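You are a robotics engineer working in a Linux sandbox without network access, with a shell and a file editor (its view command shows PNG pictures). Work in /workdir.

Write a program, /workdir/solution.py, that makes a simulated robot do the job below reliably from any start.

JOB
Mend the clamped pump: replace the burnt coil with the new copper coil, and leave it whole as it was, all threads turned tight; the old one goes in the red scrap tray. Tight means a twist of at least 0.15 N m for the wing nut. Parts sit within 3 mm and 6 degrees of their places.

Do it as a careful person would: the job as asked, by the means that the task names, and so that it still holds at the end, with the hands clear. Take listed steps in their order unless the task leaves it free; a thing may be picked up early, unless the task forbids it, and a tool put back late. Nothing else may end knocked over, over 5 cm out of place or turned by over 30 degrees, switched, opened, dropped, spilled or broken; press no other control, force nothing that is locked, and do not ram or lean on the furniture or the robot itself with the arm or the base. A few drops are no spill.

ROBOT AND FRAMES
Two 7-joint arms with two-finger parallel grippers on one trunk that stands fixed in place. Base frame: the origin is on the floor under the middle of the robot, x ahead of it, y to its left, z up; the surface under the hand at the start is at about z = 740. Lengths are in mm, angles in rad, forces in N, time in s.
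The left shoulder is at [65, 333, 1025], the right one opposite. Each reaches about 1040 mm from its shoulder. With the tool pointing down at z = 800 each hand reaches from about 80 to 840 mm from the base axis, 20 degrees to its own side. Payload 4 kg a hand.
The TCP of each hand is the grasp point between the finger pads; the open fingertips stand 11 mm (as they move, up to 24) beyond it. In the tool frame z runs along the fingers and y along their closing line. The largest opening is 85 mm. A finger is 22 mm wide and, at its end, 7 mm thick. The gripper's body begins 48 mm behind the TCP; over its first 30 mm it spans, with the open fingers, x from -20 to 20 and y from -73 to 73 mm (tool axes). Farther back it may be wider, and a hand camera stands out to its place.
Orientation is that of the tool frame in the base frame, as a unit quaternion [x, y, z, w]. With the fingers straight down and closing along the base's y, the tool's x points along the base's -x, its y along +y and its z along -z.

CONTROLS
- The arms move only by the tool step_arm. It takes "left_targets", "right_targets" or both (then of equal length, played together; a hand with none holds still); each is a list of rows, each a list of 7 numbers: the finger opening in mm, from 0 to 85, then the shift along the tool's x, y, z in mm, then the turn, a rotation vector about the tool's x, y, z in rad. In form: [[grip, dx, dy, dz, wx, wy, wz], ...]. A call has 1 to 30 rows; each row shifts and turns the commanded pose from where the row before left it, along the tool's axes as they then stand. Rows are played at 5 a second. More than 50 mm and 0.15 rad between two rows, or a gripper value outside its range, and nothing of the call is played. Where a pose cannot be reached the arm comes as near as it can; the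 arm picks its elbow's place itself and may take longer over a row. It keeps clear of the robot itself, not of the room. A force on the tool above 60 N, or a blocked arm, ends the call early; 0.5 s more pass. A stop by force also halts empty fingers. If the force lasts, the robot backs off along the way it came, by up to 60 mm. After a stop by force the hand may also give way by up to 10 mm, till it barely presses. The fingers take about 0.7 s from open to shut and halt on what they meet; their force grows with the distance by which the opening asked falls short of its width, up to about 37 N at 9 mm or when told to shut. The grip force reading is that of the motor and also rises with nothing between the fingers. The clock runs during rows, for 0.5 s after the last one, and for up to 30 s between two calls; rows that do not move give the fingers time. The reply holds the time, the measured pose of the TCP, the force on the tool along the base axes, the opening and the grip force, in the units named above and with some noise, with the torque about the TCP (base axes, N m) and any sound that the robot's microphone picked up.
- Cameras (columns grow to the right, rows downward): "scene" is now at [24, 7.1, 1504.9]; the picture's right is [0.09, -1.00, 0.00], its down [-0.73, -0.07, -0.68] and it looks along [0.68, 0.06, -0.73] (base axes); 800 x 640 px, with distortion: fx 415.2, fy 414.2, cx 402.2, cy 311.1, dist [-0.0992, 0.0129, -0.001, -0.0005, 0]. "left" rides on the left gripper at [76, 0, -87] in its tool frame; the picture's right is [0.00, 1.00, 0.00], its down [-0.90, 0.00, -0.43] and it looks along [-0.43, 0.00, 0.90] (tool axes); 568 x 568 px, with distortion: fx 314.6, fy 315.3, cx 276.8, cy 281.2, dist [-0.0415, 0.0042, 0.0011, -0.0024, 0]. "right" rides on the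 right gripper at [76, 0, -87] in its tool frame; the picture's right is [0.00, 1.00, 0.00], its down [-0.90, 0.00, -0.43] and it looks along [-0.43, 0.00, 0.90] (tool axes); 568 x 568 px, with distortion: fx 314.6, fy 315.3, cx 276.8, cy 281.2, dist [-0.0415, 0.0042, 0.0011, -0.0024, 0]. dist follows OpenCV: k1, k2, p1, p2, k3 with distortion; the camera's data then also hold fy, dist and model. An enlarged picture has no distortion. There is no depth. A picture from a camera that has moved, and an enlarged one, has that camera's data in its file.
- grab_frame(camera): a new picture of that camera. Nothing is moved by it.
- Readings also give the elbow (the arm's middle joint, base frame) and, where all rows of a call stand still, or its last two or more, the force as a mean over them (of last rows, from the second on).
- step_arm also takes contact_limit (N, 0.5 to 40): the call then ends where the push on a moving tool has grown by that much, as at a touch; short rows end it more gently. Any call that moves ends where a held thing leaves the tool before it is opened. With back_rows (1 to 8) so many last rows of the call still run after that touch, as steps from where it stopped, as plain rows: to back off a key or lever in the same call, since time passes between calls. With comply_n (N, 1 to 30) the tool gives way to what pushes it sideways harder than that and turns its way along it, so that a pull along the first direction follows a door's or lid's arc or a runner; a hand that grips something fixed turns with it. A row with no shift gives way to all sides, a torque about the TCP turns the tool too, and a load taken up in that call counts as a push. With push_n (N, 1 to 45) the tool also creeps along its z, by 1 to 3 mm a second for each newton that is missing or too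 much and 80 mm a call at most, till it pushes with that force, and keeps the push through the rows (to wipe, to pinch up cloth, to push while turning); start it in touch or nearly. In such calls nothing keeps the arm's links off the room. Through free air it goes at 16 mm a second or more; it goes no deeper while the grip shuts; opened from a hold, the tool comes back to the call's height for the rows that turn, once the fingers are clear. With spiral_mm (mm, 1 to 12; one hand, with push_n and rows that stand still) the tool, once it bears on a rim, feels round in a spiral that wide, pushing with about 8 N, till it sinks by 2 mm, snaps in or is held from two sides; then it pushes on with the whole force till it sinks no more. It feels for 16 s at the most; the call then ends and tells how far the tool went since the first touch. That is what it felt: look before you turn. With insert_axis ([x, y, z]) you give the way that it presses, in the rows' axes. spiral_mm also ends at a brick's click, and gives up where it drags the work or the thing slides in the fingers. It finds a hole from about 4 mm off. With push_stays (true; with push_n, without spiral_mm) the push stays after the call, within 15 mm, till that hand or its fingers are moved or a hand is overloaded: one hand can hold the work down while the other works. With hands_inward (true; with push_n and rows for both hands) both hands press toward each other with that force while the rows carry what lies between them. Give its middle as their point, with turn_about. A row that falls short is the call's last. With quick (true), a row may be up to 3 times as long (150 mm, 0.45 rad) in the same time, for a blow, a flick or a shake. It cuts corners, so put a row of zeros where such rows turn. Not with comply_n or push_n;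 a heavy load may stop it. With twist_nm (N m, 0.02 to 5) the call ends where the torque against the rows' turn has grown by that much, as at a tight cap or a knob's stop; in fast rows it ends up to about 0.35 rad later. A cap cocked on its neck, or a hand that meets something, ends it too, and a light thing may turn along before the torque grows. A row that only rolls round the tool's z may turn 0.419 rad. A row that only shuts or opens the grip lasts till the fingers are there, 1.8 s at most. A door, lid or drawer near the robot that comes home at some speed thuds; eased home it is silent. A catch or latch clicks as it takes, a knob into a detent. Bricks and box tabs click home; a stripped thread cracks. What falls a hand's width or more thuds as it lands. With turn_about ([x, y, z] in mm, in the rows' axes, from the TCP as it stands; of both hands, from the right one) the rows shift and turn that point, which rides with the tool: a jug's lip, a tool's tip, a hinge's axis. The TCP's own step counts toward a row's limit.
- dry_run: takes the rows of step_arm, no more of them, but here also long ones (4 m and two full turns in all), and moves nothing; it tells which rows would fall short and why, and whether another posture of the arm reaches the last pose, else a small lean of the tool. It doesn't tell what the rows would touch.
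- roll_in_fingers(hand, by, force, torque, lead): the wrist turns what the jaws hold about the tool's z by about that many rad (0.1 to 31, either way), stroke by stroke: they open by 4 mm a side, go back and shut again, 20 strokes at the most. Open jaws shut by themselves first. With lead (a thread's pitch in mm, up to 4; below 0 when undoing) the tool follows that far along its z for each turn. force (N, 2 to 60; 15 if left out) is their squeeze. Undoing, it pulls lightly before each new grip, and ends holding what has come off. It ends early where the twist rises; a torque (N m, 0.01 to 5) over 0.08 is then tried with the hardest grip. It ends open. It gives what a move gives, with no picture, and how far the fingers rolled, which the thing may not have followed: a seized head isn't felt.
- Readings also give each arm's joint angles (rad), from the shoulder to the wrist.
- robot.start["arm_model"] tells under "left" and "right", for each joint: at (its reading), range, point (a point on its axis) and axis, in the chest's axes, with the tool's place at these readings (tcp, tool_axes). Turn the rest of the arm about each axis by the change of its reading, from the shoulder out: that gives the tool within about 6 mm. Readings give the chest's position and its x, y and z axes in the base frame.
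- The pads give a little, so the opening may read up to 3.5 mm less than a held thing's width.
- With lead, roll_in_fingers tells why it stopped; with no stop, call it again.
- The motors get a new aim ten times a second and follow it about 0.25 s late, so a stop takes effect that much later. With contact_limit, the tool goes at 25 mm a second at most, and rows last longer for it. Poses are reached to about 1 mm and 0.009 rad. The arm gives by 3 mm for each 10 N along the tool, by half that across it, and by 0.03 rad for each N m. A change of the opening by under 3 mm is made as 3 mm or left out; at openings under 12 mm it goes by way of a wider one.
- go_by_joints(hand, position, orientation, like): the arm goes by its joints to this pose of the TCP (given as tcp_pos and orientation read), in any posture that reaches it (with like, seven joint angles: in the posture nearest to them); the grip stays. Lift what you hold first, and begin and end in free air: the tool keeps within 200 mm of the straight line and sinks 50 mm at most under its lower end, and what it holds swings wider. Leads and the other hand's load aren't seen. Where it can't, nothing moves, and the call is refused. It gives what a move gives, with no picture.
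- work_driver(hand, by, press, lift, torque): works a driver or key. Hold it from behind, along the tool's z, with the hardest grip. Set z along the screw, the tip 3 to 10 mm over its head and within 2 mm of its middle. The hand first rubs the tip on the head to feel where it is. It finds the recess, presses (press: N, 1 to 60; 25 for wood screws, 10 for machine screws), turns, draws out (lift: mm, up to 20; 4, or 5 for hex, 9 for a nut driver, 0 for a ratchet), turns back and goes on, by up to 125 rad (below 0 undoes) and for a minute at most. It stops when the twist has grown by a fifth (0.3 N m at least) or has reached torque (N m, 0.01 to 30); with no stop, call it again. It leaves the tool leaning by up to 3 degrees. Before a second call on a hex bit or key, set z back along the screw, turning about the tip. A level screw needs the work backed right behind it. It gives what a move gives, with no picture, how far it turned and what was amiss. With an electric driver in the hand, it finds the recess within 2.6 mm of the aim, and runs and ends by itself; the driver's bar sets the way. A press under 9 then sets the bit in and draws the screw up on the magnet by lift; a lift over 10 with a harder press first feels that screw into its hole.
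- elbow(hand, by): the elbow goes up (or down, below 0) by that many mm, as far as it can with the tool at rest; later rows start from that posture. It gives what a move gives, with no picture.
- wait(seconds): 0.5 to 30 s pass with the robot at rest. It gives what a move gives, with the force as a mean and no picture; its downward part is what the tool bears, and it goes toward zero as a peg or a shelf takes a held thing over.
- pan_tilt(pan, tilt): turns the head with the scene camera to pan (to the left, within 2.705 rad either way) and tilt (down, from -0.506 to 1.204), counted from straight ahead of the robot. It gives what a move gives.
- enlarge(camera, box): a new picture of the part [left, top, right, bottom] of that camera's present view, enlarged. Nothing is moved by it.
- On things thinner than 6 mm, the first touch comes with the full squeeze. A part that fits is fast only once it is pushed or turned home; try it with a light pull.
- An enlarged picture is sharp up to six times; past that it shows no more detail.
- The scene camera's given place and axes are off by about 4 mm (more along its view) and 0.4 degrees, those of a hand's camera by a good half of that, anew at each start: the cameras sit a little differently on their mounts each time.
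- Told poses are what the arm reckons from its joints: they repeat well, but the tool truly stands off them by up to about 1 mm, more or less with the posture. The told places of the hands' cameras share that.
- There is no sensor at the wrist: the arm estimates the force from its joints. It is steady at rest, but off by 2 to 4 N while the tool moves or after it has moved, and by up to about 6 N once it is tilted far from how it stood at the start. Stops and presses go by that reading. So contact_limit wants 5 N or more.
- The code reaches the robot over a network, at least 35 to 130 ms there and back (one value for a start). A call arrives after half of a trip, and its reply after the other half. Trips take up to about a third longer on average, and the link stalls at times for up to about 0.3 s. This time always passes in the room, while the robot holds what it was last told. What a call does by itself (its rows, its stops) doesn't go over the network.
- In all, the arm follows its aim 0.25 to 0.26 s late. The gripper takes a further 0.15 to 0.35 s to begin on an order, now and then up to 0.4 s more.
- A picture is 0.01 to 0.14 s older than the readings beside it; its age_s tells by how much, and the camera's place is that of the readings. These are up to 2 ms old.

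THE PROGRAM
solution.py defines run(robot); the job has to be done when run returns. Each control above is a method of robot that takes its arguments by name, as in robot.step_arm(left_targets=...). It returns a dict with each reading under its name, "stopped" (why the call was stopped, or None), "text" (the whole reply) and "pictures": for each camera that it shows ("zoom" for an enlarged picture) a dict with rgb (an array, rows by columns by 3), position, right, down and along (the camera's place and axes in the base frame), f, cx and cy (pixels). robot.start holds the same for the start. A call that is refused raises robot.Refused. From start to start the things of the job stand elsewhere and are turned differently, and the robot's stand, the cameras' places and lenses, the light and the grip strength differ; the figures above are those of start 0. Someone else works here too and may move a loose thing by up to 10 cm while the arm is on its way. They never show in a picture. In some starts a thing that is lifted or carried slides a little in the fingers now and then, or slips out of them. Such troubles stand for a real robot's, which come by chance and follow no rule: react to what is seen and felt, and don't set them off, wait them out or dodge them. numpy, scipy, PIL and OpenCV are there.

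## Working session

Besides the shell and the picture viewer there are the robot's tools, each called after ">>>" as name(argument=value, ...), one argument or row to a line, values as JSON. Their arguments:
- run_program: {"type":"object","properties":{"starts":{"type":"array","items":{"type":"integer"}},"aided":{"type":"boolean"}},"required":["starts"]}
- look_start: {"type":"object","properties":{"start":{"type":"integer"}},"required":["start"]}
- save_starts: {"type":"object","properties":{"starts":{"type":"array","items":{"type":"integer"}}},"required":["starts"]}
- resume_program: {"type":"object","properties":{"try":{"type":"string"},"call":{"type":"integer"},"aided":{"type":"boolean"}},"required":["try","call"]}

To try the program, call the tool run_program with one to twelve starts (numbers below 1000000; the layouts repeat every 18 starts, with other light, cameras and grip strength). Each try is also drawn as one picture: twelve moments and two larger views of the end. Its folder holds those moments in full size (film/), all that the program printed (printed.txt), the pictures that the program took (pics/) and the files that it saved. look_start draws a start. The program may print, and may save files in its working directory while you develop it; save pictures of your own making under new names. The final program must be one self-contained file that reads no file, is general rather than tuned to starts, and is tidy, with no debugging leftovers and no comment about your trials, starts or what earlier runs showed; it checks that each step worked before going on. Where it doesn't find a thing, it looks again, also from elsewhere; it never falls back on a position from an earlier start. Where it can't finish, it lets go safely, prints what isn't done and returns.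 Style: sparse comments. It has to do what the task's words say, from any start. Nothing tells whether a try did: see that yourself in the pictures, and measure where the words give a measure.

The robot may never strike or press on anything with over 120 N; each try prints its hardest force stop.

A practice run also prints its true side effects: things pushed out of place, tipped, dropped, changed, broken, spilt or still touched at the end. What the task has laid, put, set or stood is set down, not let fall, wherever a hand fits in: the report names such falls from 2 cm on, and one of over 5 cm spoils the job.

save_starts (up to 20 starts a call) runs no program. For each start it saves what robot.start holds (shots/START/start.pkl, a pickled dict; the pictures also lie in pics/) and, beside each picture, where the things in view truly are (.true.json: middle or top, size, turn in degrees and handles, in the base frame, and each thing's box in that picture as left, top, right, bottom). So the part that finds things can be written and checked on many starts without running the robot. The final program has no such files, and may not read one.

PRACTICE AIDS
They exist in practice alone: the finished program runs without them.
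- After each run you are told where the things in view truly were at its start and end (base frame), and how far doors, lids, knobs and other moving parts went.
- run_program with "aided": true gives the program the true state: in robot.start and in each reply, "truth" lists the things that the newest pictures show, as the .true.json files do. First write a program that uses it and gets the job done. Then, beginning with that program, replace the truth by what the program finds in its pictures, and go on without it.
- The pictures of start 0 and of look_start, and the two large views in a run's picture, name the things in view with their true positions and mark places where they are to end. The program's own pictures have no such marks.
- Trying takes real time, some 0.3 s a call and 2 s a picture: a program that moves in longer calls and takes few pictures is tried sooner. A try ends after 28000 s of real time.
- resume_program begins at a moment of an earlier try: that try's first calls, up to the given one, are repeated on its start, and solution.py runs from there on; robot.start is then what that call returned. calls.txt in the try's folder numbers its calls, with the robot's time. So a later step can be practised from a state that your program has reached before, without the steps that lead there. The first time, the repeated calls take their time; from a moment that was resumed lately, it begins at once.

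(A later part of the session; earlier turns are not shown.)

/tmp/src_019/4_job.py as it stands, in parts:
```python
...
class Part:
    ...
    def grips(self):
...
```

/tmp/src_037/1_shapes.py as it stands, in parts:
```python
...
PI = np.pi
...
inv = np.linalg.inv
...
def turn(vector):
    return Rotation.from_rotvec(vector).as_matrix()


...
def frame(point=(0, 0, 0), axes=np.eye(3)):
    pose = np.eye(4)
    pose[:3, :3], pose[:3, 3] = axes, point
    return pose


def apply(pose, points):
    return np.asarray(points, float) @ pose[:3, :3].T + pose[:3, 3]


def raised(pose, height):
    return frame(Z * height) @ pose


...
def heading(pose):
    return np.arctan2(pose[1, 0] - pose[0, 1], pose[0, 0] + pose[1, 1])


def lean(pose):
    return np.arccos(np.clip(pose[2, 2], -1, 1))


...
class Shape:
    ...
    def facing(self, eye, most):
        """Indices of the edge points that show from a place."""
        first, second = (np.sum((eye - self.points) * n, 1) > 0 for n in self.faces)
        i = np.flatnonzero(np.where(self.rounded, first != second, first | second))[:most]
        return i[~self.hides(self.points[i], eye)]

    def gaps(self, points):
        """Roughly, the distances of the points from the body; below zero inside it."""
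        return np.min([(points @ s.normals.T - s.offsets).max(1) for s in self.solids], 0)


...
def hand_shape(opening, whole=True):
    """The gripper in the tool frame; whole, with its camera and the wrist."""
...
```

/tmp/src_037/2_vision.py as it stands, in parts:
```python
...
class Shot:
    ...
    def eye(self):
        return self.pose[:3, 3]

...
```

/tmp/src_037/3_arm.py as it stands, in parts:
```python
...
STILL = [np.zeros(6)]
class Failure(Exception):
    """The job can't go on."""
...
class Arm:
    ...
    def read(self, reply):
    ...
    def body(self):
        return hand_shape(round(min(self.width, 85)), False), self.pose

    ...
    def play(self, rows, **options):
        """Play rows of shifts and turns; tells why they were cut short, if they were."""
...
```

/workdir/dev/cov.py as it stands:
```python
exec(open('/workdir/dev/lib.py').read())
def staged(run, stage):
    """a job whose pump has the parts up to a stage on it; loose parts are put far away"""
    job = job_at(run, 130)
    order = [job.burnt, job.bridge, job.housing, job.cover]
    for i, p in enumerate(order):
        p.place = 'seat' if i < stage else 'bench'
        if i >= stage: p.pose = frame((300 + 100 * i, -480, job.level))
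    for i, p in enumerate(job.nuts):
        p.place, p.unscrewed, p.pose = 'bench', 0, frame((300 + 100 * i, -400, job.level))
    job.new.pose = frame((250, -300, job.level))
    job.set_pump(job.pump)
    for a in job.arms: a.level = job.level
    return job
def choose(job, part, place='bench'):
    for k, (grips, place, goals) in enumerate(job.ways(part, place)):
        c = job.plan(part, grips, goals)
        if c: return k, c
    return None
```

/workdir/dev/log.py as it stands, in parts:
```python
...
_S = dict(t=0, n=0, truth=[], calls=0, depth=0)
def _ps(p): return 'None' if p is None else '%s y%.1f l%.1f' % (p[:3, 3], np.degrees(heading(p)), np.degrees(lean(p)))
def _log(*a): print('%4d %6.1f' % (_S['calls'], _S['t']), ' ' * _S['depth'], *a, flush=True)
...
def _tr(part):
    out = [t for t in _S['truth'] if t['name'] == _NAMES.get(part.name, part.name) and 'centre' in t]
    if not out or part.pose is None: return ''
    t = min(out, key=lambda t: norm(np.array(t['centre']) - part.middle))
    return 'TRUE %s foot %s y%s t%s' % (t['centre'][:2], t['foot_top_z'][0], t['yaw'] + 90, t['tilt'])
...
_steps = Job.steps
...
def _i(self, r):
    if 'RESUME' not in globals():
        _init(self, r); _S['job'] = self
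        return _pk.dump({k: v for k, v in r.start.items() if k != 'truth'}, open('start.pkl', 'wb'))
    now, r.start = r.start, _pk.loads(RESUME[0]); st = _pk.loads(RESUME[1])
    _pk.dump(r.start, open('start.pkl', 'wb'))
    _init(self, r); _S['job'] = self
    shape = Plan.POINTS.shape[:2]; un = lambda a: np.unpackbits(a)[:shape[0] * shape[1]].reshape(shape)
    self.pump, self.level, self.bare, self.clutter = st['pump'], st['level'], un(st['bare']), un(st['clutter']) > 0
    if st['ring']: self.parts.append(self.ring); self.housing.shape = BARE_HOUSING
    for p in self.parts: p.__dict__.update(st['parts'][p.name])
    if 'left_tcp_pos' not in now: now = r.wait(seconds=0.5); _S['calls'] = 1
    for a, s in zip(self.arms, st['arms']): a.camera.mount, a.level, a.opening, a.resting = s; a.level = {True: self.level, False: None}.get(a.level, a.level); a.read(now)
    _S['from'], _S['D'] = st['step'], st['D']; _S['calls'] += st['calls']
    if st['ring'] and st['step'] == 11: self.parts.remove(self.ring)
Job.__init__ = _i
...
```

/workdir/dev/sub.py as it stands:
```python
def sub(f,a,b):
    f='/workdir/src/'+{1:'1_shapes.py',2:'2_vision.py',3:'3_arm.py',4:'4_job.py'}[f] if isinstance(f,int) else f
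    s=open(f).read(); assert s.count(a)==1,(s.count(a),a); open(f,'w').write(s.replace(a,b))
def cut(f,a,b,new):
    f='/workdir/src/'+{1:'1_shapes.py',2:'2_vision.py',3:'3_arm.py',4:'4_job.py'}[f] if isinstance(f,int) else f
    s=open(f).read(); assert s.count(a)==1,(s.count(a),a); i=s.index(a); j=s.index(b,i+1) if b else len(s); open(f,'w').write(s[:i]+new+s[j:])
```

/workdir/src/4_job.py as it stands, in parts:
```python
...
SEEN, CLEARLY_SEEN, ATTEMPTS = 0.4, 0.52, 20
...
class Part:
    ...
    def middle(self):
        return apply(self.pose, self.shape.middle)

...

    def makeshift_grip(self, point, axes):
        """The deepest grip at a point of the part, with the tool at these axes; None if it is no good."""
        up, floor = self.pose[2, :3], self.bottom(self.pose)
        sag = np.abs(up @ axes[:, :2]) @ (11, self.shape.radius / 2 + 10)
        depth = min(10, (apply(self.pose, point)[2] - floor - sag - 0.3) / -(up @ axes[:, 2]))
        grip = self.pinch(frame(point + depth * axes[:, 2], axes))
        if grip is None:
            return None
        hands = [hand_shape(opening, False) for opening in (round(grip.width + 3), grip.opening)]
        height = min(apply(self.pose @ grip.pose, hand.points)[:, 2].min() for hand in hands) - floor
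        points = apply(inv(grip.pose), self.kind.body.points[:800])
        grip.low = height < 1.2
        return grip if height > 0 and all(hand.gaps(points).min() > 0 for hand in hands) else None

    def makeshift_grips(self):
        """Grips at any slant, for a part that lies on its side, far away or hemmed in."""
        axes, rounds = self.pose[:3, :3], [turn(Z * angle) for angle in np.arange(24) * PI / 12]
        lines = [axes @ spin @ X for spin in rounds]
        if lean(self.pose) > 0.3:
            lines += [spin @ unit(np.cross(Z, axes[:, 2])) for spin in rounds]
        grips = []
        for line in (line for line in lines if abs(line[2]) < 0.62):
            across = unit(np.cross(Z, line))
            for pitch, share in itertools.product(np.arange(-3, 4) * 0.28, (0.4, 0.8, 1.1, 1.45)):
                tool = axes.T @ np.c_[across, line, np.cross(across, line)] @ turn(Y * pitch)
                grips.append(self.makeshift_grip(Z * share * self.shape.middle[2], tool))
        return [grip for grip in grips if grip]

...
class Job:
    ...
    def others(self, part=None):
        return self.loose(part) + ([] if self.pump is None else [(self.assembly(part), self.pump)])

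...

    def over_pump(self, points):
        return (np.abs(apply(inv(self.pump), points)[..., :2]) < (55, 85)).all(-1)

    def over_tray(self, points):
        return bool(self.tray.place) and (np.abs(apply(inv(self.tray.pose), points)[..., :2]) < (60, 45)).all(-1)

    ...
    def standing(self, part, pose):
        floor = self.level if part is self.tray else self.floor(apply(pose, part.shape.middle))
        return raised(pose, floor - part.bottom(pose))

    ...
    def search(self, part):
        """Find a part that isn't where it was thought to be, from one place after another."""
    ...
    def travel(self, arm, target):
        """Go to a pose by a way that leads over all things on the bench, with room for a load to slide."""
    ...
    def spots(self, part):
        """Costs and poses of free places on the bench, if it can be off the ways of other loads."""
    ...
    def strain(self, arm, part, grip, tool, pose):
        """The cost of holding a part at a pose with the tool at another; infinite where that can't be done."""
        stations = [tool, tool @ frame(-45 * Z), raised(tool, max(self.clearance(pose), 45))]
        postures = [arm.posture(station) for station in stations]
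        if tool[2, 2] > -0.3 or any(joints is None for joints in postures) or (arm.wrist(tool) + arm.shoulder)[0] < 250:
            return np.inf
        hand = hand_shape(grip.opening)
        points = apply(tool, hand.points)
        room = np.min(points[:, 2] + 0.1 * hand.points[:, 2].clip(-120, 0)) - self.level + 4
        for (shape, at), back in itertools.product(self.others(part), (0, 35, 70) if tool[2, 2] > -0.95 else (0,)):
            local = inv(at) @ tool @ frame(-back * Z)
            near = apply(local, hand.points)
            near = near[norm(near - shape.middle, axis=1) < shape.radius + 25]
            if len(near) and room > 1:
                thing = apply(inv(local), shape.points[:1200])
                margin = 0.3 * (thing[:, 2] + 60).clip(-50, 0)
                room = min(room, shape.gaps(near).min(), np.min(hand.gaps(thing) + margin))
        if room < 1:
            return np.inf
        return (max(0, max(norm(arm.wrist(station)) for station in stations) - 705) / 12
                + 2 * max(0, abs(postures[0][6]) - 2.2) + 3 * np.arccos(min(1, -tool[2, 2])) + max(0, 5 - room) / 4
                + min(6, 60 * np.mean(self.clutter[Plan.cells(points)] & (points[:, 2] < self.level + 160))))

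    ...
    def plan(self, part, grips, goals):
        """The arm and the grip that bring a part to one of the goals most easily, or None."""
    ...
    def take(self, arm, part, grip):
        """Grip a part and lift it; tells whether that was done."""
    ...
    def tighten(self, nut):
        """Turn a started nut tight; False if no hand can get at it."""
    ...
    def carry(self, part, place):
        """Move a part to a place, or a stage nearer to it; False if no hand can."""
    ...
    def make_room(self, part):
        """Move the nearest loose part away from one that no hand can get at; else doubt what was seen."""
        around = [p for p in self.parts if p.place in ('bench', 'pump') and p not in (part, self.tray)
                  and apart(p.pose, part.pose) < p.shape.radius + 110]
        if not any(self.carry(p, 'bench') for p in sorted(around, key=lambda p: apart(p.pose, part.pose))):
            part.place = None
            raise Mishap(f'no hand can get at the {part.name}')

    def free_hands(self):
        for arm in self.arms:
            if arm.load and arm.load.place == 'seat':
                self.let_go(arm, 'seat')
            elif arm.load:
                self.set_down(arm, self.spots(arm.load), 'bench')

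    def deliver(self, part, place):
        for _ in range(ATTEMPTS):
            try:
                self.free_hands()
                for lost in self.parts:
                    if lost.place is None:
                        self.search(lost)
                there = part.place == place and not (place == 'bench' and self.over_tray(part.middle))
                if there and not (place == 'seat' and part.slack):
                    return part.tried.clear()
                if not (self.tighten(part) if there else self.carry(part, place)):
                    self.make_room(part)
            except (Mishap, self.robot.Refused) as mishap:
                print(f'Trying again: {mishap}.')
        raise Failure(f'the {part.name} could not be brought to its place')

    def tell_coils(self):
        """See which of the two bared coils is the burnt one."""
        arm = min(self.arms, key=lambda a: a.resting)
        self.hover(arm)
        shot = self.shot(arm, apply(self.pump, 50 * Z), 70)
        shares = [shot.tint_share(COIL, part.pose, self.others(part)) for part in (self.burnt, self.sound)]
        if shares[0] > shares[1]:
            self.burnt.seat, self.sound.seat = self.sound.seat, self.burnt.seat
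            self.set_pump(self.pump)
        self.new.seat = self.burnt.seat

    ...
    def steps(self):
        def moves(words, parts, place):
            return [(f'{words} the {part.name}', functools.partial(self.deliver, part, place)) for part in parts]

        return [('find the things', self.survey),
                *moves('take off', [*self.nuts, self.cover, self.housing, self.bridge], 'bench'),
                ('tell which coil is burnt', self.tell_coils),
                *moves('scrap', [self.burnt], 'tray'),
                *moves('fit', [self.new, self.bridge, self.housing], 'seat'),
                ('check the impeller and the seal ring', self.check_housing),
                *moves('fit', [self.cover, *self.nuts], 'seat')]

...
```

```bash
cd /workdir; for d in runs/034_* ; do echo == $d; grep -h "DROP\|Stopped\|Trying" $d/printed.txt | cut -c1-170 | awk '!s[$0]++' | head -16; done; grep -h "DROP.*nut" runs/0[0-3]*/printed.txt | wc -l
```

```text
== runs/034_start0
 261  454.3    DROP rotor housing from [  0.2   0.1 131. ] rest [-0.3  0.8 93.7] foot 73 tilt 0 went 1
Trying again: the rotor housing slipped out of the fingers.
 342  579.7    DROP new coil from [-13.  -65.3 157.6] rest [-115.3 -217.7   19.7] foot 0 tilt 90 went 183
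Trying again: the new coil slipped out of the fingers.
 416  712.5    DROP terminal bridge from [-20.1  10.8 156.8] rest [-129.2  -12.7    4.7] foot 0 tilt 180 went 112
Trying again: the terminal bridge slipped out of the fingers.
 485  812.8    DROP cover from [-23.2  -6.3 156.7] rest [-259.   -86.2   23.7] foot 0 tilt 0 went 236
Trying again: the cover slipped out of the fingers.
 529  902.0    DROP right wing nut from [ -8.  -58.  188.5] rest [-141.6 -157.6    6.7] foot -5 tilt 90 went 167
Trying again: the right wing nut slipped out of the fingers.
Trying again: the fingers missed the right wing nut.
 608 1059.9    DROP left wing nut from [-45.4  52.7 187.1] rest [-144.4   58.     6.7] foot -5 tilt 90 went 99
Trying again: the left wing nut slipped out of the fingers.
== runs/034_start11
 117  202.8    DROP right wing nut from [ -1.2 -51.7 165.8] rest [ -0.6 -52.2 132.3] foot 124 tilt 0 went 1
Trying again: the right wing nut slipped out of the fingers.
 276  495.2    DROP left wing nut from [-45.3  60.7 187.6] rest [-45.4  60.5  18.3] foot 10 tilt 0 went 0
Trying again: the left wing nut slipped out of the fingers.
 301  534.6    DROP cover from [-23.3   6.4 156.8] rest [-272.2   36.4   22.3] foot 0 tilt 0 went 237
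Trying again: the cover slipped out of the fingers.
 337  590.3    DROP terminal bridge from [ -0.7   1.  110.7] rest [-0.7  1.  66.3] foot 62 tilt 0 went 0
Trying again: the terminal bridge slipped out of the fingers.
 378  655.3    DROP burnt coil from [  0.1 -22.  134.4] rest [ -0.2 -21.4  42.3] foot 24 tilt 0 went 1
Trying again: the burnt coil slipped out of the fingers.
 417  732.3    DROP new coil from [-28.8 -78.  157.4] rest [-109.   -60.2   16.3] foot 0 tilt 90 went 82
Trying again: the new coil slipped out of the fingers.
 503  885.4    DROP rotor housing from [-31.6  35.5 155.6] rest [-105.3   53.2   28.3] foot -17 tilt 125 went 76
Trying again: the rotor housing slipped out of the fingers.
Stopped: the rotor housing is nowhere to be seen. Not done: fit the rotor housing; check the impeller and the seal ring; fit the cover; fit the right wing nut; fit the le
== runs/034_start12
 267  473.0    DROP rotor housing from [-32.8  31.8 157.1] rest [-65.9  80.7  25.9] foot -20 tilt 80 went 59
Trying again: the rotor housing slipped out of the fingers.
Trying again: the fingers missed the new coil.
Stopped: the new coil could not be brought to its place. Not done: fit the new coil; fit the terminal bridge; fit the rotor housing; check the impeller and the seal ring;
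== runs/034_start15
 122  216.7    DROP right wing nut from [ -1.  -52.4 187.8] rest [ -0.5 -52.1 132.4] foot 124 tilt 0 went 1
Trying again: the right wing nut slipped out of the fingers.
 273  484.8    DROP left wing nut from [-45.9  95.6 188.1] rest [-45.7  95.3   9.7] foot 0 tilt 0 went 0
Trying again: the left wing nut slipped out of the fingers.
 295  520.2    DROP cover from [-46.3  51.4 156.6] rest [-97.9  55.5  27.7] foot -4 tilt 8 went 38
Trying again: the cover slipped out of the fingers.
 336  581.1    DROP terminal bridge from [-12.7 -46.2 155.9] rest [-129.6  -17.7    8.7] foot 4 tilt 180 went 120
Trying again: the terminal bridge slipped out of the fingers.
 358  626.4    DROP burnt coil from [  0.1 -20.8 110.8] rest [  0.1 -20.2  43.7] foot 24 tilt 0 went 1
Trying again: the burnt coil slipped out of the fingers.
Trying again: something lies where the burnt coil was to go.
Stopped: the burnt coil could not be brought to its place. Not done: scrap the burnt coil; fit the new coil; fit the terminal bridge; fit the rotor housing; check the imp
== runs/034_start16
 239  430.7    DROP cover from [-15.8  19.6 156.9] rest [-285.1  109.6   21.4] foot 0 tilt 0 went 271
Trying again: the cover slipped out of the fingers.
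Trying again: the fingers missed the new coil.
 342  584.9    DROP new coil from [  3.6  21.7 157.7] rest [127.6  58.1  17.4] foot 0 tilt 0 went 129
Trying again: the new coil slipped out of the fingers.
 393  670.3    DROP terminal bridge from [-18.7 -16.1 156. ] rest [-144.3  -73.9    2.4] foot 0 tilt 0 went 138
Trying again: the terminal bridge slipped out of the fingers.
 467  791.4    DROP rotor housing from [-30.   37.5 157.1] rest [-159.3   69.4   19.4] foot -26 tilt 57 went 133
Trying again: the rotor housing slipped out of the fingers.
Trying again: the fingers missed the seal ring.
Stopped: the seal ring could not be brought to its place. Not done: check the impeller and the seal ring; fit the cover; fit the right wing nut; fit the left wing nut.
== runs/034_start3
 324  553.0    DROP new coil from [ -0.4 -22.2 156.8] rest [  0.8 -21.5  42.7] foot 24 tilt 0 went 1
Trying again: the new coil slipped out of the fingers.
 341  583.8    DROP terminal bridge from [ -4.9  22.7 157. ] rest [-49.4 -64.9  19.7] foot 8 tilt 19 went 98
Trying again: the terminal bridge slipped out of the fingers.
Trying again: no hand can get at the terminal bridge.
Stopped: the terminal bridge could not be brought to its place. Not done: fit the terminal bridge; fit the rotor housing; check the impeller and the seal ring; fit the co
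== runs/034_start5
 251  440.3    DROP cover from [  1.   -1.7 156.7] rest [-12.6   2.7 143. ] foot 110 tilt 9 went 4
Trying again: the cover slipped out of the fingers.
 289  506.1    DROP rotor housing from [-54.5  45.8 156.6] rest [-52.3  48.8  30. ] foot 7 tilt 3 went 4
Trying again: the rotor housing slipped out of the fingers.
 417  952.7    DROP new coil from [-21.9   9.1 157.3] rest [-120.2  -69.9   21.5] foot 4 tilt 90 went 127
Trying again: the new coil slipped out of the fingers.
Stopped: the rotor housing is nowhere to be seen. Not done: fit the new coil; fit the terminal bridge; fit the rotor housing; check the impeller and the seal ring; fit th
== runs/034_start7
 230  415.6    DROP left wing nut from [-56.3  53.  188.5] rest [-138.2   50.8    9.4] foot 0 tilt 180 went 82
Trying again: the left wing nut slipped out of the fingers.
 274  491.4    DROP rotor housing from [  0.7  -0.8 117. ] rest [ 1.3  0.8 93.4] foot 73 tilt 0 went 2
Trying again: the rotor housing slipped out of the fingers.
 314  548.2    DROP terminal bridge from [  0.8   0.3 136.6] rest [ 1.2  1.1 67.4] foot 62 tilt 0 went 1
Trying again: the terminal bridge slipped out of the fingers.
 356  624.0    DROP burnt coil from [  0.8 -22.  130.8] rest [  0.3 -20.6  42.6] foot 24 tilt 0 went 2
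Trying again: the burnt coil slipped out of the fingers.
 402  714.1    DROP new coil from [ -1.2 -22.1 156.3] rest [  0.3 -20.8  43.4] foot 24 tilt 0 went 2
Trying again: the new coil slipped out of the fingers.
 473  816.6    DROP cover from [ -0.4  -0.2 156.1] rest [-11.6   1.3 135.4] foot 112 tilt 0 went 3
Trying again: the cover slipped out of the fingers.
 492  847.0    DROP right wing nut from [-34.1 -56.5 187.3] rest [-88.5 -52.7   6.4] foot -5 tilt 90 went 55
Trying again: the right wing nut slipped out of the fingers.
Trying again: the right wing nut cannot be brought to its place in this grip.
38
```

```bash
cd /workdir; cat > /tmp/b.py <<'E'
import sys
exec(open('/workdir/dev/cov.py').read())
rng = np.random.default_rng(1)
what, stage = sys.argv[1], int(sys.argv[2]); N = int(sys.argv[3])
runs = ['032_start47','032_start36','032_start41','032_start40']
jobs = [staged(r, stage) for r in runs]
res = []
t=time.time()
while len(res) < N:
    job = jobs[len(res) % len(jobs)]
    part = {'nut': job.nuts[0], 'bridge': job.bridge, 'coil': job.new, 'cover': job.cover}[what]
    lying = rng.random() < (0.5 if what in ('nut','coil') else 0)
    R = turn(Z * rng.uniform(0, 2*PI)) @ (part.kind.sides[rng.integers(3 if what=='nut' else 2)] if lying else np.eye(3))
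    x, y = (rng.uniform(-80, -28), rng.uniform(-100, 100)) if what == 'nut' else (rng.uniform(-120, -45), rng.uniform(-110, 110))
    pose = job.standing(part, job.pump @ frame((x, y, 0), R) @ frame(-part.shape.middle))
    pts = apply(pose, part.kind.body.points)
    if any(s.gaps(apply(inv(at), pts)).min() < -0.3 for s, at in job.others(part)): continue
    part.pose = pose
    c = choose(job, part, 'bench')
    res.append((x, y, lying, c is not None, c[1][1].flaw if c else 0, np.degrees(heading(pose))))
res = np.array(res)
for name, m in (('upright', res[:,2]==0), ('lying', res[:,2]==1)):
    if m.any(): print(what, stage, name, '%d/%d' % (res[m,3].sum(), m.sum()), 'flaw %.1f' % res[m & (res[:,3]>0),4].mean(), 'fail at', [tuple(int(v) for v in r[[0,1,5]]) for r in res[m & (res[:,3]==0)]])
print('%.0f s' % (time.time()-t))
E
(python3 /tmp/b.py nut 4 60 &  python3 /tmp/b.py nut 0 60; wait)
```

```text
nut 0 upright 29/40 flaw 2.5 fail at [(-37, 36, 53), (-49, -95, 152), (-42, 30, 136), (-35, 21, 94), (-73, -90, 99), (-60, -88, 0), (-39, -44, 76), (-73, 43, -153), (-32, 71, 152), (-41, -18, -40), (-42, 35, -35)]
nut 0 lying 18/20 flaw 6.1 fail at [(-40, -43, 90), (-43, 4, -9)]
195 s
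nut 4 upright 29/40 flaw 3.3 fail at [(-37, 36, 53), (-49, -95, 152), (-42, 30, 136), (-35, 21, 94), (-73, -90, 99), (-60, -88, 0), (-39, -44, 76), (-73, 43, -153), (-32, 71, 152), (-41, -18, -40), (-42, 35, -35)]
nut 4 lying 15/20 flaw 6.1 fail at [(-40, -43, 90), (-37, -31, -47), (-43, 4, -9), (-44, 14, 67), (-48, -49, 155)]
235 s
```

```bash
cd /workdir; python3 - <<'E'
exec(open('/workdir/dev/sub.py').read())
sub(4, '''    def makeshift_grip(self, point, axes):
        """The deepest grip at a point of the part, with the tool at these axes; None if it is no good."""''',
'''    def makeshift_grip(self, point, depth, axes):
        """A grip at a point of the part, no deeper than its floor allows; None if it is no good."""''')
sub(4, "depth = min(10, (apply", "depth = min(depth, (apply")
sub(4, '''            for pitch, share in itertools.product(np.arange(-3, 4) * 0.28, (0.4, 0.8, 1.1, 1.45)):
                tool = axes.T @ np.c_[across, line, np.cross(across, line)] @ turn(Y * pitch)
                grips.append(self.makeshift_grip(Z * share * self.shape.middle[2], tool))
''', '''            for pitch, (share, depth) in itertools.product(np.arange(-3, 4) * 0.28, holds):
                tool = axes.T @ np.c_[across, line, np.cross(across, line)] @ turn(Y * pitch)
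                grips.append(self.makeshift_grip(Z * share * self.shape.middle[2], depth, tool))
''')
sub(4, '''        grips = []
        for line in (line''', '''        grips, holds = [], [(0.4, 10), (0.8, 10), (1.1, 10), (1.45, 10), (1.45, 4), (1.85, 3)]
        for line in (line''')
sub(4, '''        hand = hand_shape(grip.opening)
        points = apply(tool, hand.points)
        room = np.min(points[:, 2] + 0.1 * hand.points[:, 2].clip(-120, 0)) - self.level + 4
''', '''        hand = hand_shape(grip.opening)
        points = apply(tool, hand.points)
        room = np.min(points[:, 2] + 0.1 * hand.points[:, 2].clip(-120, 0)) - self.level + 4
''')
sub(4, "local = inv(at) @ tool @ frame(-back * Z)", "local = inv(at) @ raised(tool, 1.5 * grip.low) @ frame(-back * Z)")
E
(python3 /tmp/b.py nut 4 60 &  python3 /tmp/b.py nut 0 60; wait)
```

```text
nut 0 upright 36/40 flaw 2.8 fail at [(-37, 36, 53), (-73, -90, 99), (-60, -88, 0), (-73, 43, -153)]
nut 0 lying 19/20 flaw 6.3 fail at [(-43, 4, -9)]
251 s
nut 4 upright 36/40 flaw 4.0 fail at [(-37, 36, 53), (-73, -90, 99), (-60, -88, 0), (-73, 43, -153)]
nut 4 lying 15/20 flaw 6.2 fail at [(-40, -43, 90), (-37, -31, -47), (-43, 4, -9), (-44, 14, 67), (-48, -49, 155)]
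318 s
```

```bash
cd /workdir; python3 - <<'E'
exec(open('/workdir/dev/sub.py').read())
sub(4, '''    def over_pump(self, points):
        return (np.abs(apply(inv(self.pump), points)[..., :2]) < (55, 85)).all(-1)
''', '''    def over_pump(self, points, margin=0):
        return (np.abs(apply(inv(self.pump), points)[..., :2]) - margin < (55, 85)).all(-1)
''')
cut(4, '    def deliver(self, part, place):', '    def tell_coils(self):', '''    def persist(self, part, stage):
        """Repeat a stage till it tells that the part is done, finding whatever gets lost on the way."""
        for _ in range(ATTEMPTS):
            try:
                self.free_hands()
                for lost in self.parts:
                    if lost.place is None:
                        self.search(lost)
                if stage():
                    return part.tried.clear()
            except (Mishap, self.robot.Refused) as mishap:
                print(f'Trying again: {mishap}.')
        raise Failure(f'the {part.name} could not be brought to its place')

    def deliver(self, part, place):
        def stage():
            there = part.place == place and not (place == 'bench' and self.over_tray(part.middle))
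            done = there and not (place == 'seat' and part.slack)
            if not (done or (self.tighten(part) if there else self.carry(part, place))):
                self.make_room(part)
            return done

        self.persist(part, stage)

    def clear_stand(self):
        """Fetch away what has fallen by the stand, while that is bare enough for a hand to get at it."""
        def stage():
            return not (self.over_pump(part.middle, part.shape.radius) and self.carry(part, 'bench'))

        for part in (*self.nuts, self.cover, self.housing, self.bridge):
            self.persist(part, stage)

''')
sub(4, '''                *moves('scrap', [self.burnt], 'tray'),
''', '''                *moves('scrap', [self.burnt], 'tray'),
                ('clear the stand', self.clear_stand),
''')
E
grep -n "def persist" -A 42 src/4_job.py | head -60; sed -i "s/st\['step'\] == 11/st['step'] == 12/" dev/log.py
cat > dev/gym2.py <<'E'

# ==== dev: drop a nut again and again onto the plate and fetch it away
def _gym(self):
    rng = np.random.default_rng(int(abs(self.robot.start['left_tcp_pos'][0]) * 10) + SEED)
    part = self.nuts[0]
    for k in range(ROUNDS):
        for _ in range(6):
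            choice = self.plan(part, part.kind.grips, self.spots(part))
            if choice is None: return _log('NO PLAN')
            arm, grip = choice
            try:
                if self.take(arm, part, grip): break
            except Mishap as m:
                print('Trying again', m); self.free_hands()
                if part.place is None: self.search(part)
        p = apply(self.pump, (rng.uniform(-54, -34), rng.choice([-1, 1]) * rng.uniform(28, 75), 0))
        tool = arm.facing(np.r_[p[:2], self.level + 200], rng.uniform(-2, 2))
        try:
            self.travel(arm, tool)
            self.robot.step_arm(**{arm.side + '_targets': [[min(85, arm.width + 10.), 0, 0, 0, 0, 0, 0]] * 6})
            arm.play(STILL * 4)
        except Mishap: pass
        if arm.load: part.place, arm.load = None, None
        _log('DROP', k, apply(inv(self.pump), p)); t0, n = _S['t'], 0
        for n in range(8):
            try:
                self.free_hands()
                if part.place is None: self.search(part)
                _log('LIES', apply(inv(self.pump), part.middle), _ps(part.pose), _tr(part))
                if part.place != 'pump' and lean(part.pose) < 0.05 and not self.over_pump(part.middle, 16) and self.plan(part, part.kind.grips, self.spots(part)): break
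                if not self.carry(part, 'bench'):
                    _log('STUCK'); return
            except Mishap as m: print('Trying again:', m)
        part.tried.clear()
        _log('STOOD after', n, 'in %.0f s' % (_S['t'] - t0), _tr(part))
def _gsteps(self):
    return _steps(self)[:2] + [('gym', functools.partial(_gym, self))]
Job.steps = _gsteps
SEED, ROUNDS = 3, 6
E
./mk.sh dev/gym2.py
```

```text
871:    def persist(self, part, stage):
872-        """Repeat a stage till it tells that the part is done, finding whatever gets lost on the way."""
873-        for _ in range(ATTEMPTS):
874-            try:
875-                self.free_hands()
876-                for lost in self.parts:
877-                    if lost.place is None:
878-                        self.search(lost)
879-                if stage():
880-                    return part.tried.clear()
881-            except (Mishap, self.robot.Refused) as mishap:
882-                print(f'Trying again: {mishap}.')
883-        raise Failure(f'the {part.name} could not be brought to its place')
884-
885-    def deliver(self, part, place):
886-        def stage():
887-            there = part.place == place and not (place == 'bench' and self.over_tray(part.middle))
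888-            done = there and not (place == 'seat' and part.slack)
889-            if not (done or (self.tighten(part) if there else self.carry(part, place))):
890-                self.make_room(part)
891-            return done
892-
893-        self.persist(part, stage)
894-
895-    def clear_stand(self):
896-        """Fetch away what has fallen by the stand, while that is bare enough for a hand to get at it."""
897-        def stage():
898-            return not (self.over_pump(part.middle, part.shape.radius) and self.carry(part, 'bench'))
899-
900-        for part in (*self.nuts, self.cover, self.housing, self.bridge):
901-            self.persist(part, stage)
902-
903-    def tell_coils(self):
904-        """See which of the two bared coils is the burnt one."""
905-        arm = min(self.arms, key=lambda a: a.resting)
906-        self.hover(arm)
907-        shot = self.shot(arm, apply(self.pump, 50 * Z), 70)
908-        shares = [shot.tint_share(COIL, part.pose, self.others(part)) for part in (self.burnt, self.sound)]
909-        if shares[0] > shares[1]:
910-            self.burnt.seat, self.sound.seat = self.sound.seat, self.burnt.seat
911-            self.set_pump(self.pump)
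912-        self.new.seat = self.burnt.seat
913-
1862 solution.py
```

>>> run_program(
  starts=[11,0,12,7],
  aided=true,
)

```text
start 11: the program ran to its end; ended at 1049 s after 560 calls; force stops 0; side effects: none; picture: runs/039_start11/film.png
truly, at the start (base frame, mm): copper coil middle [618.0, 171.0, 783.0], turned -90.0 degrees; new copper coil middle [481.0, -155.0, 759.0], turned -32.0 degrees; terminal bridge middle [618.0, 150.0, 807.0], turned -90.0 degrees; rotor housing middle [618.0, 150.0, 833.0], turned -90.0 degrees; seal ring middle [618.0, 150.0, 848.0], turned -90.0 degrees; volute cover middle [604.0, 150.0, 875.0], turned -90.0 degrees; wing nut middle [618.0, 203.0, 867.0], turned -90.0 degrees; wing nut middle [618.0, 97.0, 867.0], turned -90.0 degrees; burnt coil middle [618.0, 129.0, 783.0], turned -90.0 degrees; red scrap tray top [643.0, -6.0, 744.0], turned 91.0 degrees; red scrap tray middle [643.0, -6.0, 757.0], turned 91.0 degrees; rotor middle [638.0, 460.0, 824.0], turned -90.0 degrees; thumb nut middle [526.0, 523.0, 759.0], turned -90.0 degrees; shop towel middle [618.0, -277.0, 759.0], its own corners [[591.0, -244.0, 741.0], [561.0, -373.0, 743.0], [695.0, -323.0, 741.0], [605.0, -174.0, 741.0]], 18% lying open
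truly, at the end (base frame, mm): copper coil middle [619.0, 171.0, 783.0], turned -90.0 degrees; new copper coil middle [481.0, -155.0, 759.0], turned -32.0 degrees; terminal bridge middle [618.0, 150.0, 807.0], turned -90.0 degrees; rotor housing middle [618.0, 150.0, 833.0], turned -90.0 degrees; seal ring middle [618.0, 150.0, 848.0], turned -90.0 degrees; volute cover middle [604.0, 150.0, 875.0], turned -90.0 degrees; wing nut middle [618.0, 203.0, 867.0], turned -56.0 degrees; wing nut middle [459.0, 94.0, 749.0], turned -90.0 degrees; burnt coil middle [618.0, 129.0, 783.0], turned -90.0 degrees; red scrap tray top [644.0, -8.0, 744.0], turned 91.0 degrees; thumb nut middle [526.0, 523.0, 759.0], turned -90.0 degrees; thumb nut middle [526.0, 573.0, 759.0], turned -90.0 degrees; thumb nut middle [526.0, 623.0, 759.0], turned -90.0 degrees; thumb nut middle [526.0, 673.0, 759.0], turned -90.0 degrees; spinner cap middle [581.0, 565.0, 763.0], turned -90.0 degrees

start 0: the program ran to its end; ended at 1042 s after 500 calls; force stops 0; side effects: none; picture: runs/039_start0/film.png
truly, at the start (base frame, mm): copper coil middle [668.0, 221.0, 783.0], turned -90.0 degrees; new copper coil middle [595.0, -68.0, 759.0], turned -94.0 degrees; terminal bridge middle [668.0, 200.0, 807.0], turned -90.0 degrees; rotor housing middle [668.0, 200.0, 833.0], turned -90.0 degrees; seal ring middle [668.0, 200.0, 848.0], turned -90.0 degrees; volute cover middle [654.0, 200.0, 875.0], turned -90.0 degrees; wing nut middle [668.0, 253.0, 867.0], turned -90.0 degrees; wing nut middle [668.0, 147.0, 867.0], turned -90.0 degrees; burnt coil middle [668.0, 179.0, 783.0], turned -90.0 degrees; red scrap tray top [728.0, -20.0, 744.0], turned -90.0 degrees
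truly, at the end (base frame, mm): copper coil middle [668.0, 221.0, 783.0], turned -90.0 degrees; new copper coil middle [595.0, -68.0, 759.0], turned -94.0 degrees; terminal bridge middle [668.0, 200.0, 807.0], turned -90.0 degrees; rotor housing middle [668.0, 200.0, 833.0], turned -90.0 degrees; seal ring middle [668.0, 200.0, 848.0], turned -90.0 degrees; volute cover middle [654.0, 200.0, 875.0], turned -90.0 degrees; wing nut middle [668.0, 253.0, 867.0], turned -89.0 degrees; wing nut middle [545.0, 84.0, 749.0], turned -94.0 degrees; burnt coil middle [668.0, 179.0, 783.0], turned -90.0 degrees; red scrap tray top [728.0, -20.0, 744.0], turned -90.0 degrees; thumb nut middle [576.0, 573.0, 759.0], turned -90.0 degrees

start 12: the program ran to its end; ended at 826 s after 598 calls; force stops 0; side effects: none; picture: runs/039_start12/film.png
truly, at the start (base frame, mm): copper coil middle [668.0, 21.0, 783.0], turned -90.0 degrees; new copper coil middle [518.0, 50.0, 759.0], turned 31.0 degrees; terminal bridge middle [668.0, 0.0, 807.0], turned -90.0 degrees; rotor housing middle [668.0, 0.0, 833.0], turned -90.0 degrees; seal ring middle [668.0, 0.0, 848.0], turned -90.0 degrees; volute cover middle [654.0, 0.0, 875.0], turned -90.0 degrees; wing nut middle [668.0, 53.0, 867.0], turned -90.0 degrees; wing nut middle [668.0, -53.0, 867.0], turned -90.0 degrees; burnt coil middle [668.0, -21.0, 783.0], turned -90.0 degrees; red scrap tray top [728.0, -220.0, 744.0], turned -90.0 degrees
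truly, at the end (base frame, mm): copper coil middle [668.0, 21.0, 783.0], turned -90.0 degrees; new copper coil middle [518.0, 50.0, 759.0], turned 31.0 degrees; terminal bridge middle [668.0, 0.0, 807.0], turned -90.0 degrees; rotor housing middle [668.0, 0.0, 833.0], turned -90.0 degrees; seal ring middle [668.0, 0.0, 848.0], turned -90.0 degrees; volute cover middle [654.0, 0.0, 875.0], turned -90.0 degrees; wing nut middle [668.0, 53.0, 867.0], turned -90.0 degrees; wing nut middle [627.0, -98.0, 749.0], turned 51.0 degrees; burnt coil middle [668.0, -21.0, 783.0], turned -90.0 degrees; red scrap tray top [728.0, -220.0, 744.0], turned -90.0 degrees; thumb nut middle [576.0, 523.0, 759.0], turned -90.0 degrees; thumb nut middle [576.0, 473.0, 759.0], turned -90.0 degrees

start 7: the program ran to its end; ended at 1211 s after 528 calls; force stops 0; side effects: none; picture: runs/039_start7/film.png
truly, at the start (base frame, mm): copper coil middle [618.0, 71.0, 783.0], turned -90.0 degrees; new copper coil middle [593.0, 218.0, 759.0], turned -4.0 degrees; terminal bridge middle [618.0, 50.0, 807.0], turned -90.0 degrees; rotor housing middle [618.0, 50.0, 833.0], turned -90.0 degrees; seal ring middle [618.0, 50.0, 848.0], turned -90.0 degrees; volute cover middle [604.0, 50.0, 875.0], turned -90.0 degrees; wing nut middle [618.0, 103.0, 867.0], turned -90.0 degrees; wing nut middle [618.0, -3.0, 867.0], turned -90.0 degrees; burnt coil middle [618.0, 29.0, 783.0], turned -90.0 degrees; red scrap tray top [611.0, -171.0, 744.0], turned -157.0 degrees; red scrap tray middle [611.0, -171.0, 757.0], turned -157.0 degrees
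truly, at the end (base frame, mm): copper coil middle [618.0, 71.0, 783.0], turned -90.0 degrees; new copper coil middle [593.0, 218.0, 759.0], turned -4.0 degrees; terminal bridge middle [618.0, 50.0, 807.0], turned -90.0 degrees; rotor housing middle [618.0, 50.0, 833.0], turned -90.0 degrees; seal ring middle [618.0, 50.0, 848.0], turned -90.0 degrees; volute cover middle [604.0, 50.0, 875.0], turned -90.0 degrees; wing nut middle [618.0, 103.0, 867.0], turned -89.0 degrees; wing nut middle [465.0, -21.0, 749.0], turned -90.0 degrees; burnt coil middle [618.0, 29.0, 783.0], turned -90.0 degrees; red scrap tray top [611.0, -171.0, 744.0], turned -157.0 degrees; thumb nut middle [526.0, 523.0, 759.0], turned -90.0 degrees; thumb nut middle [526.0, 473.0, 759.0], turned -90.0 degrees; thumb nut middle [526.0, 573.0, 759.0], turned -90.0 degrees; thumb nut middle [526.0, 423.0, 759.0], turned -90.0 degrees; spinner cap middle [581.0, 465.0, 763.0], turned -90.0 degrees; drive collar middle [581.0, 540.0, 757.0], turned -90.0 degrees
```

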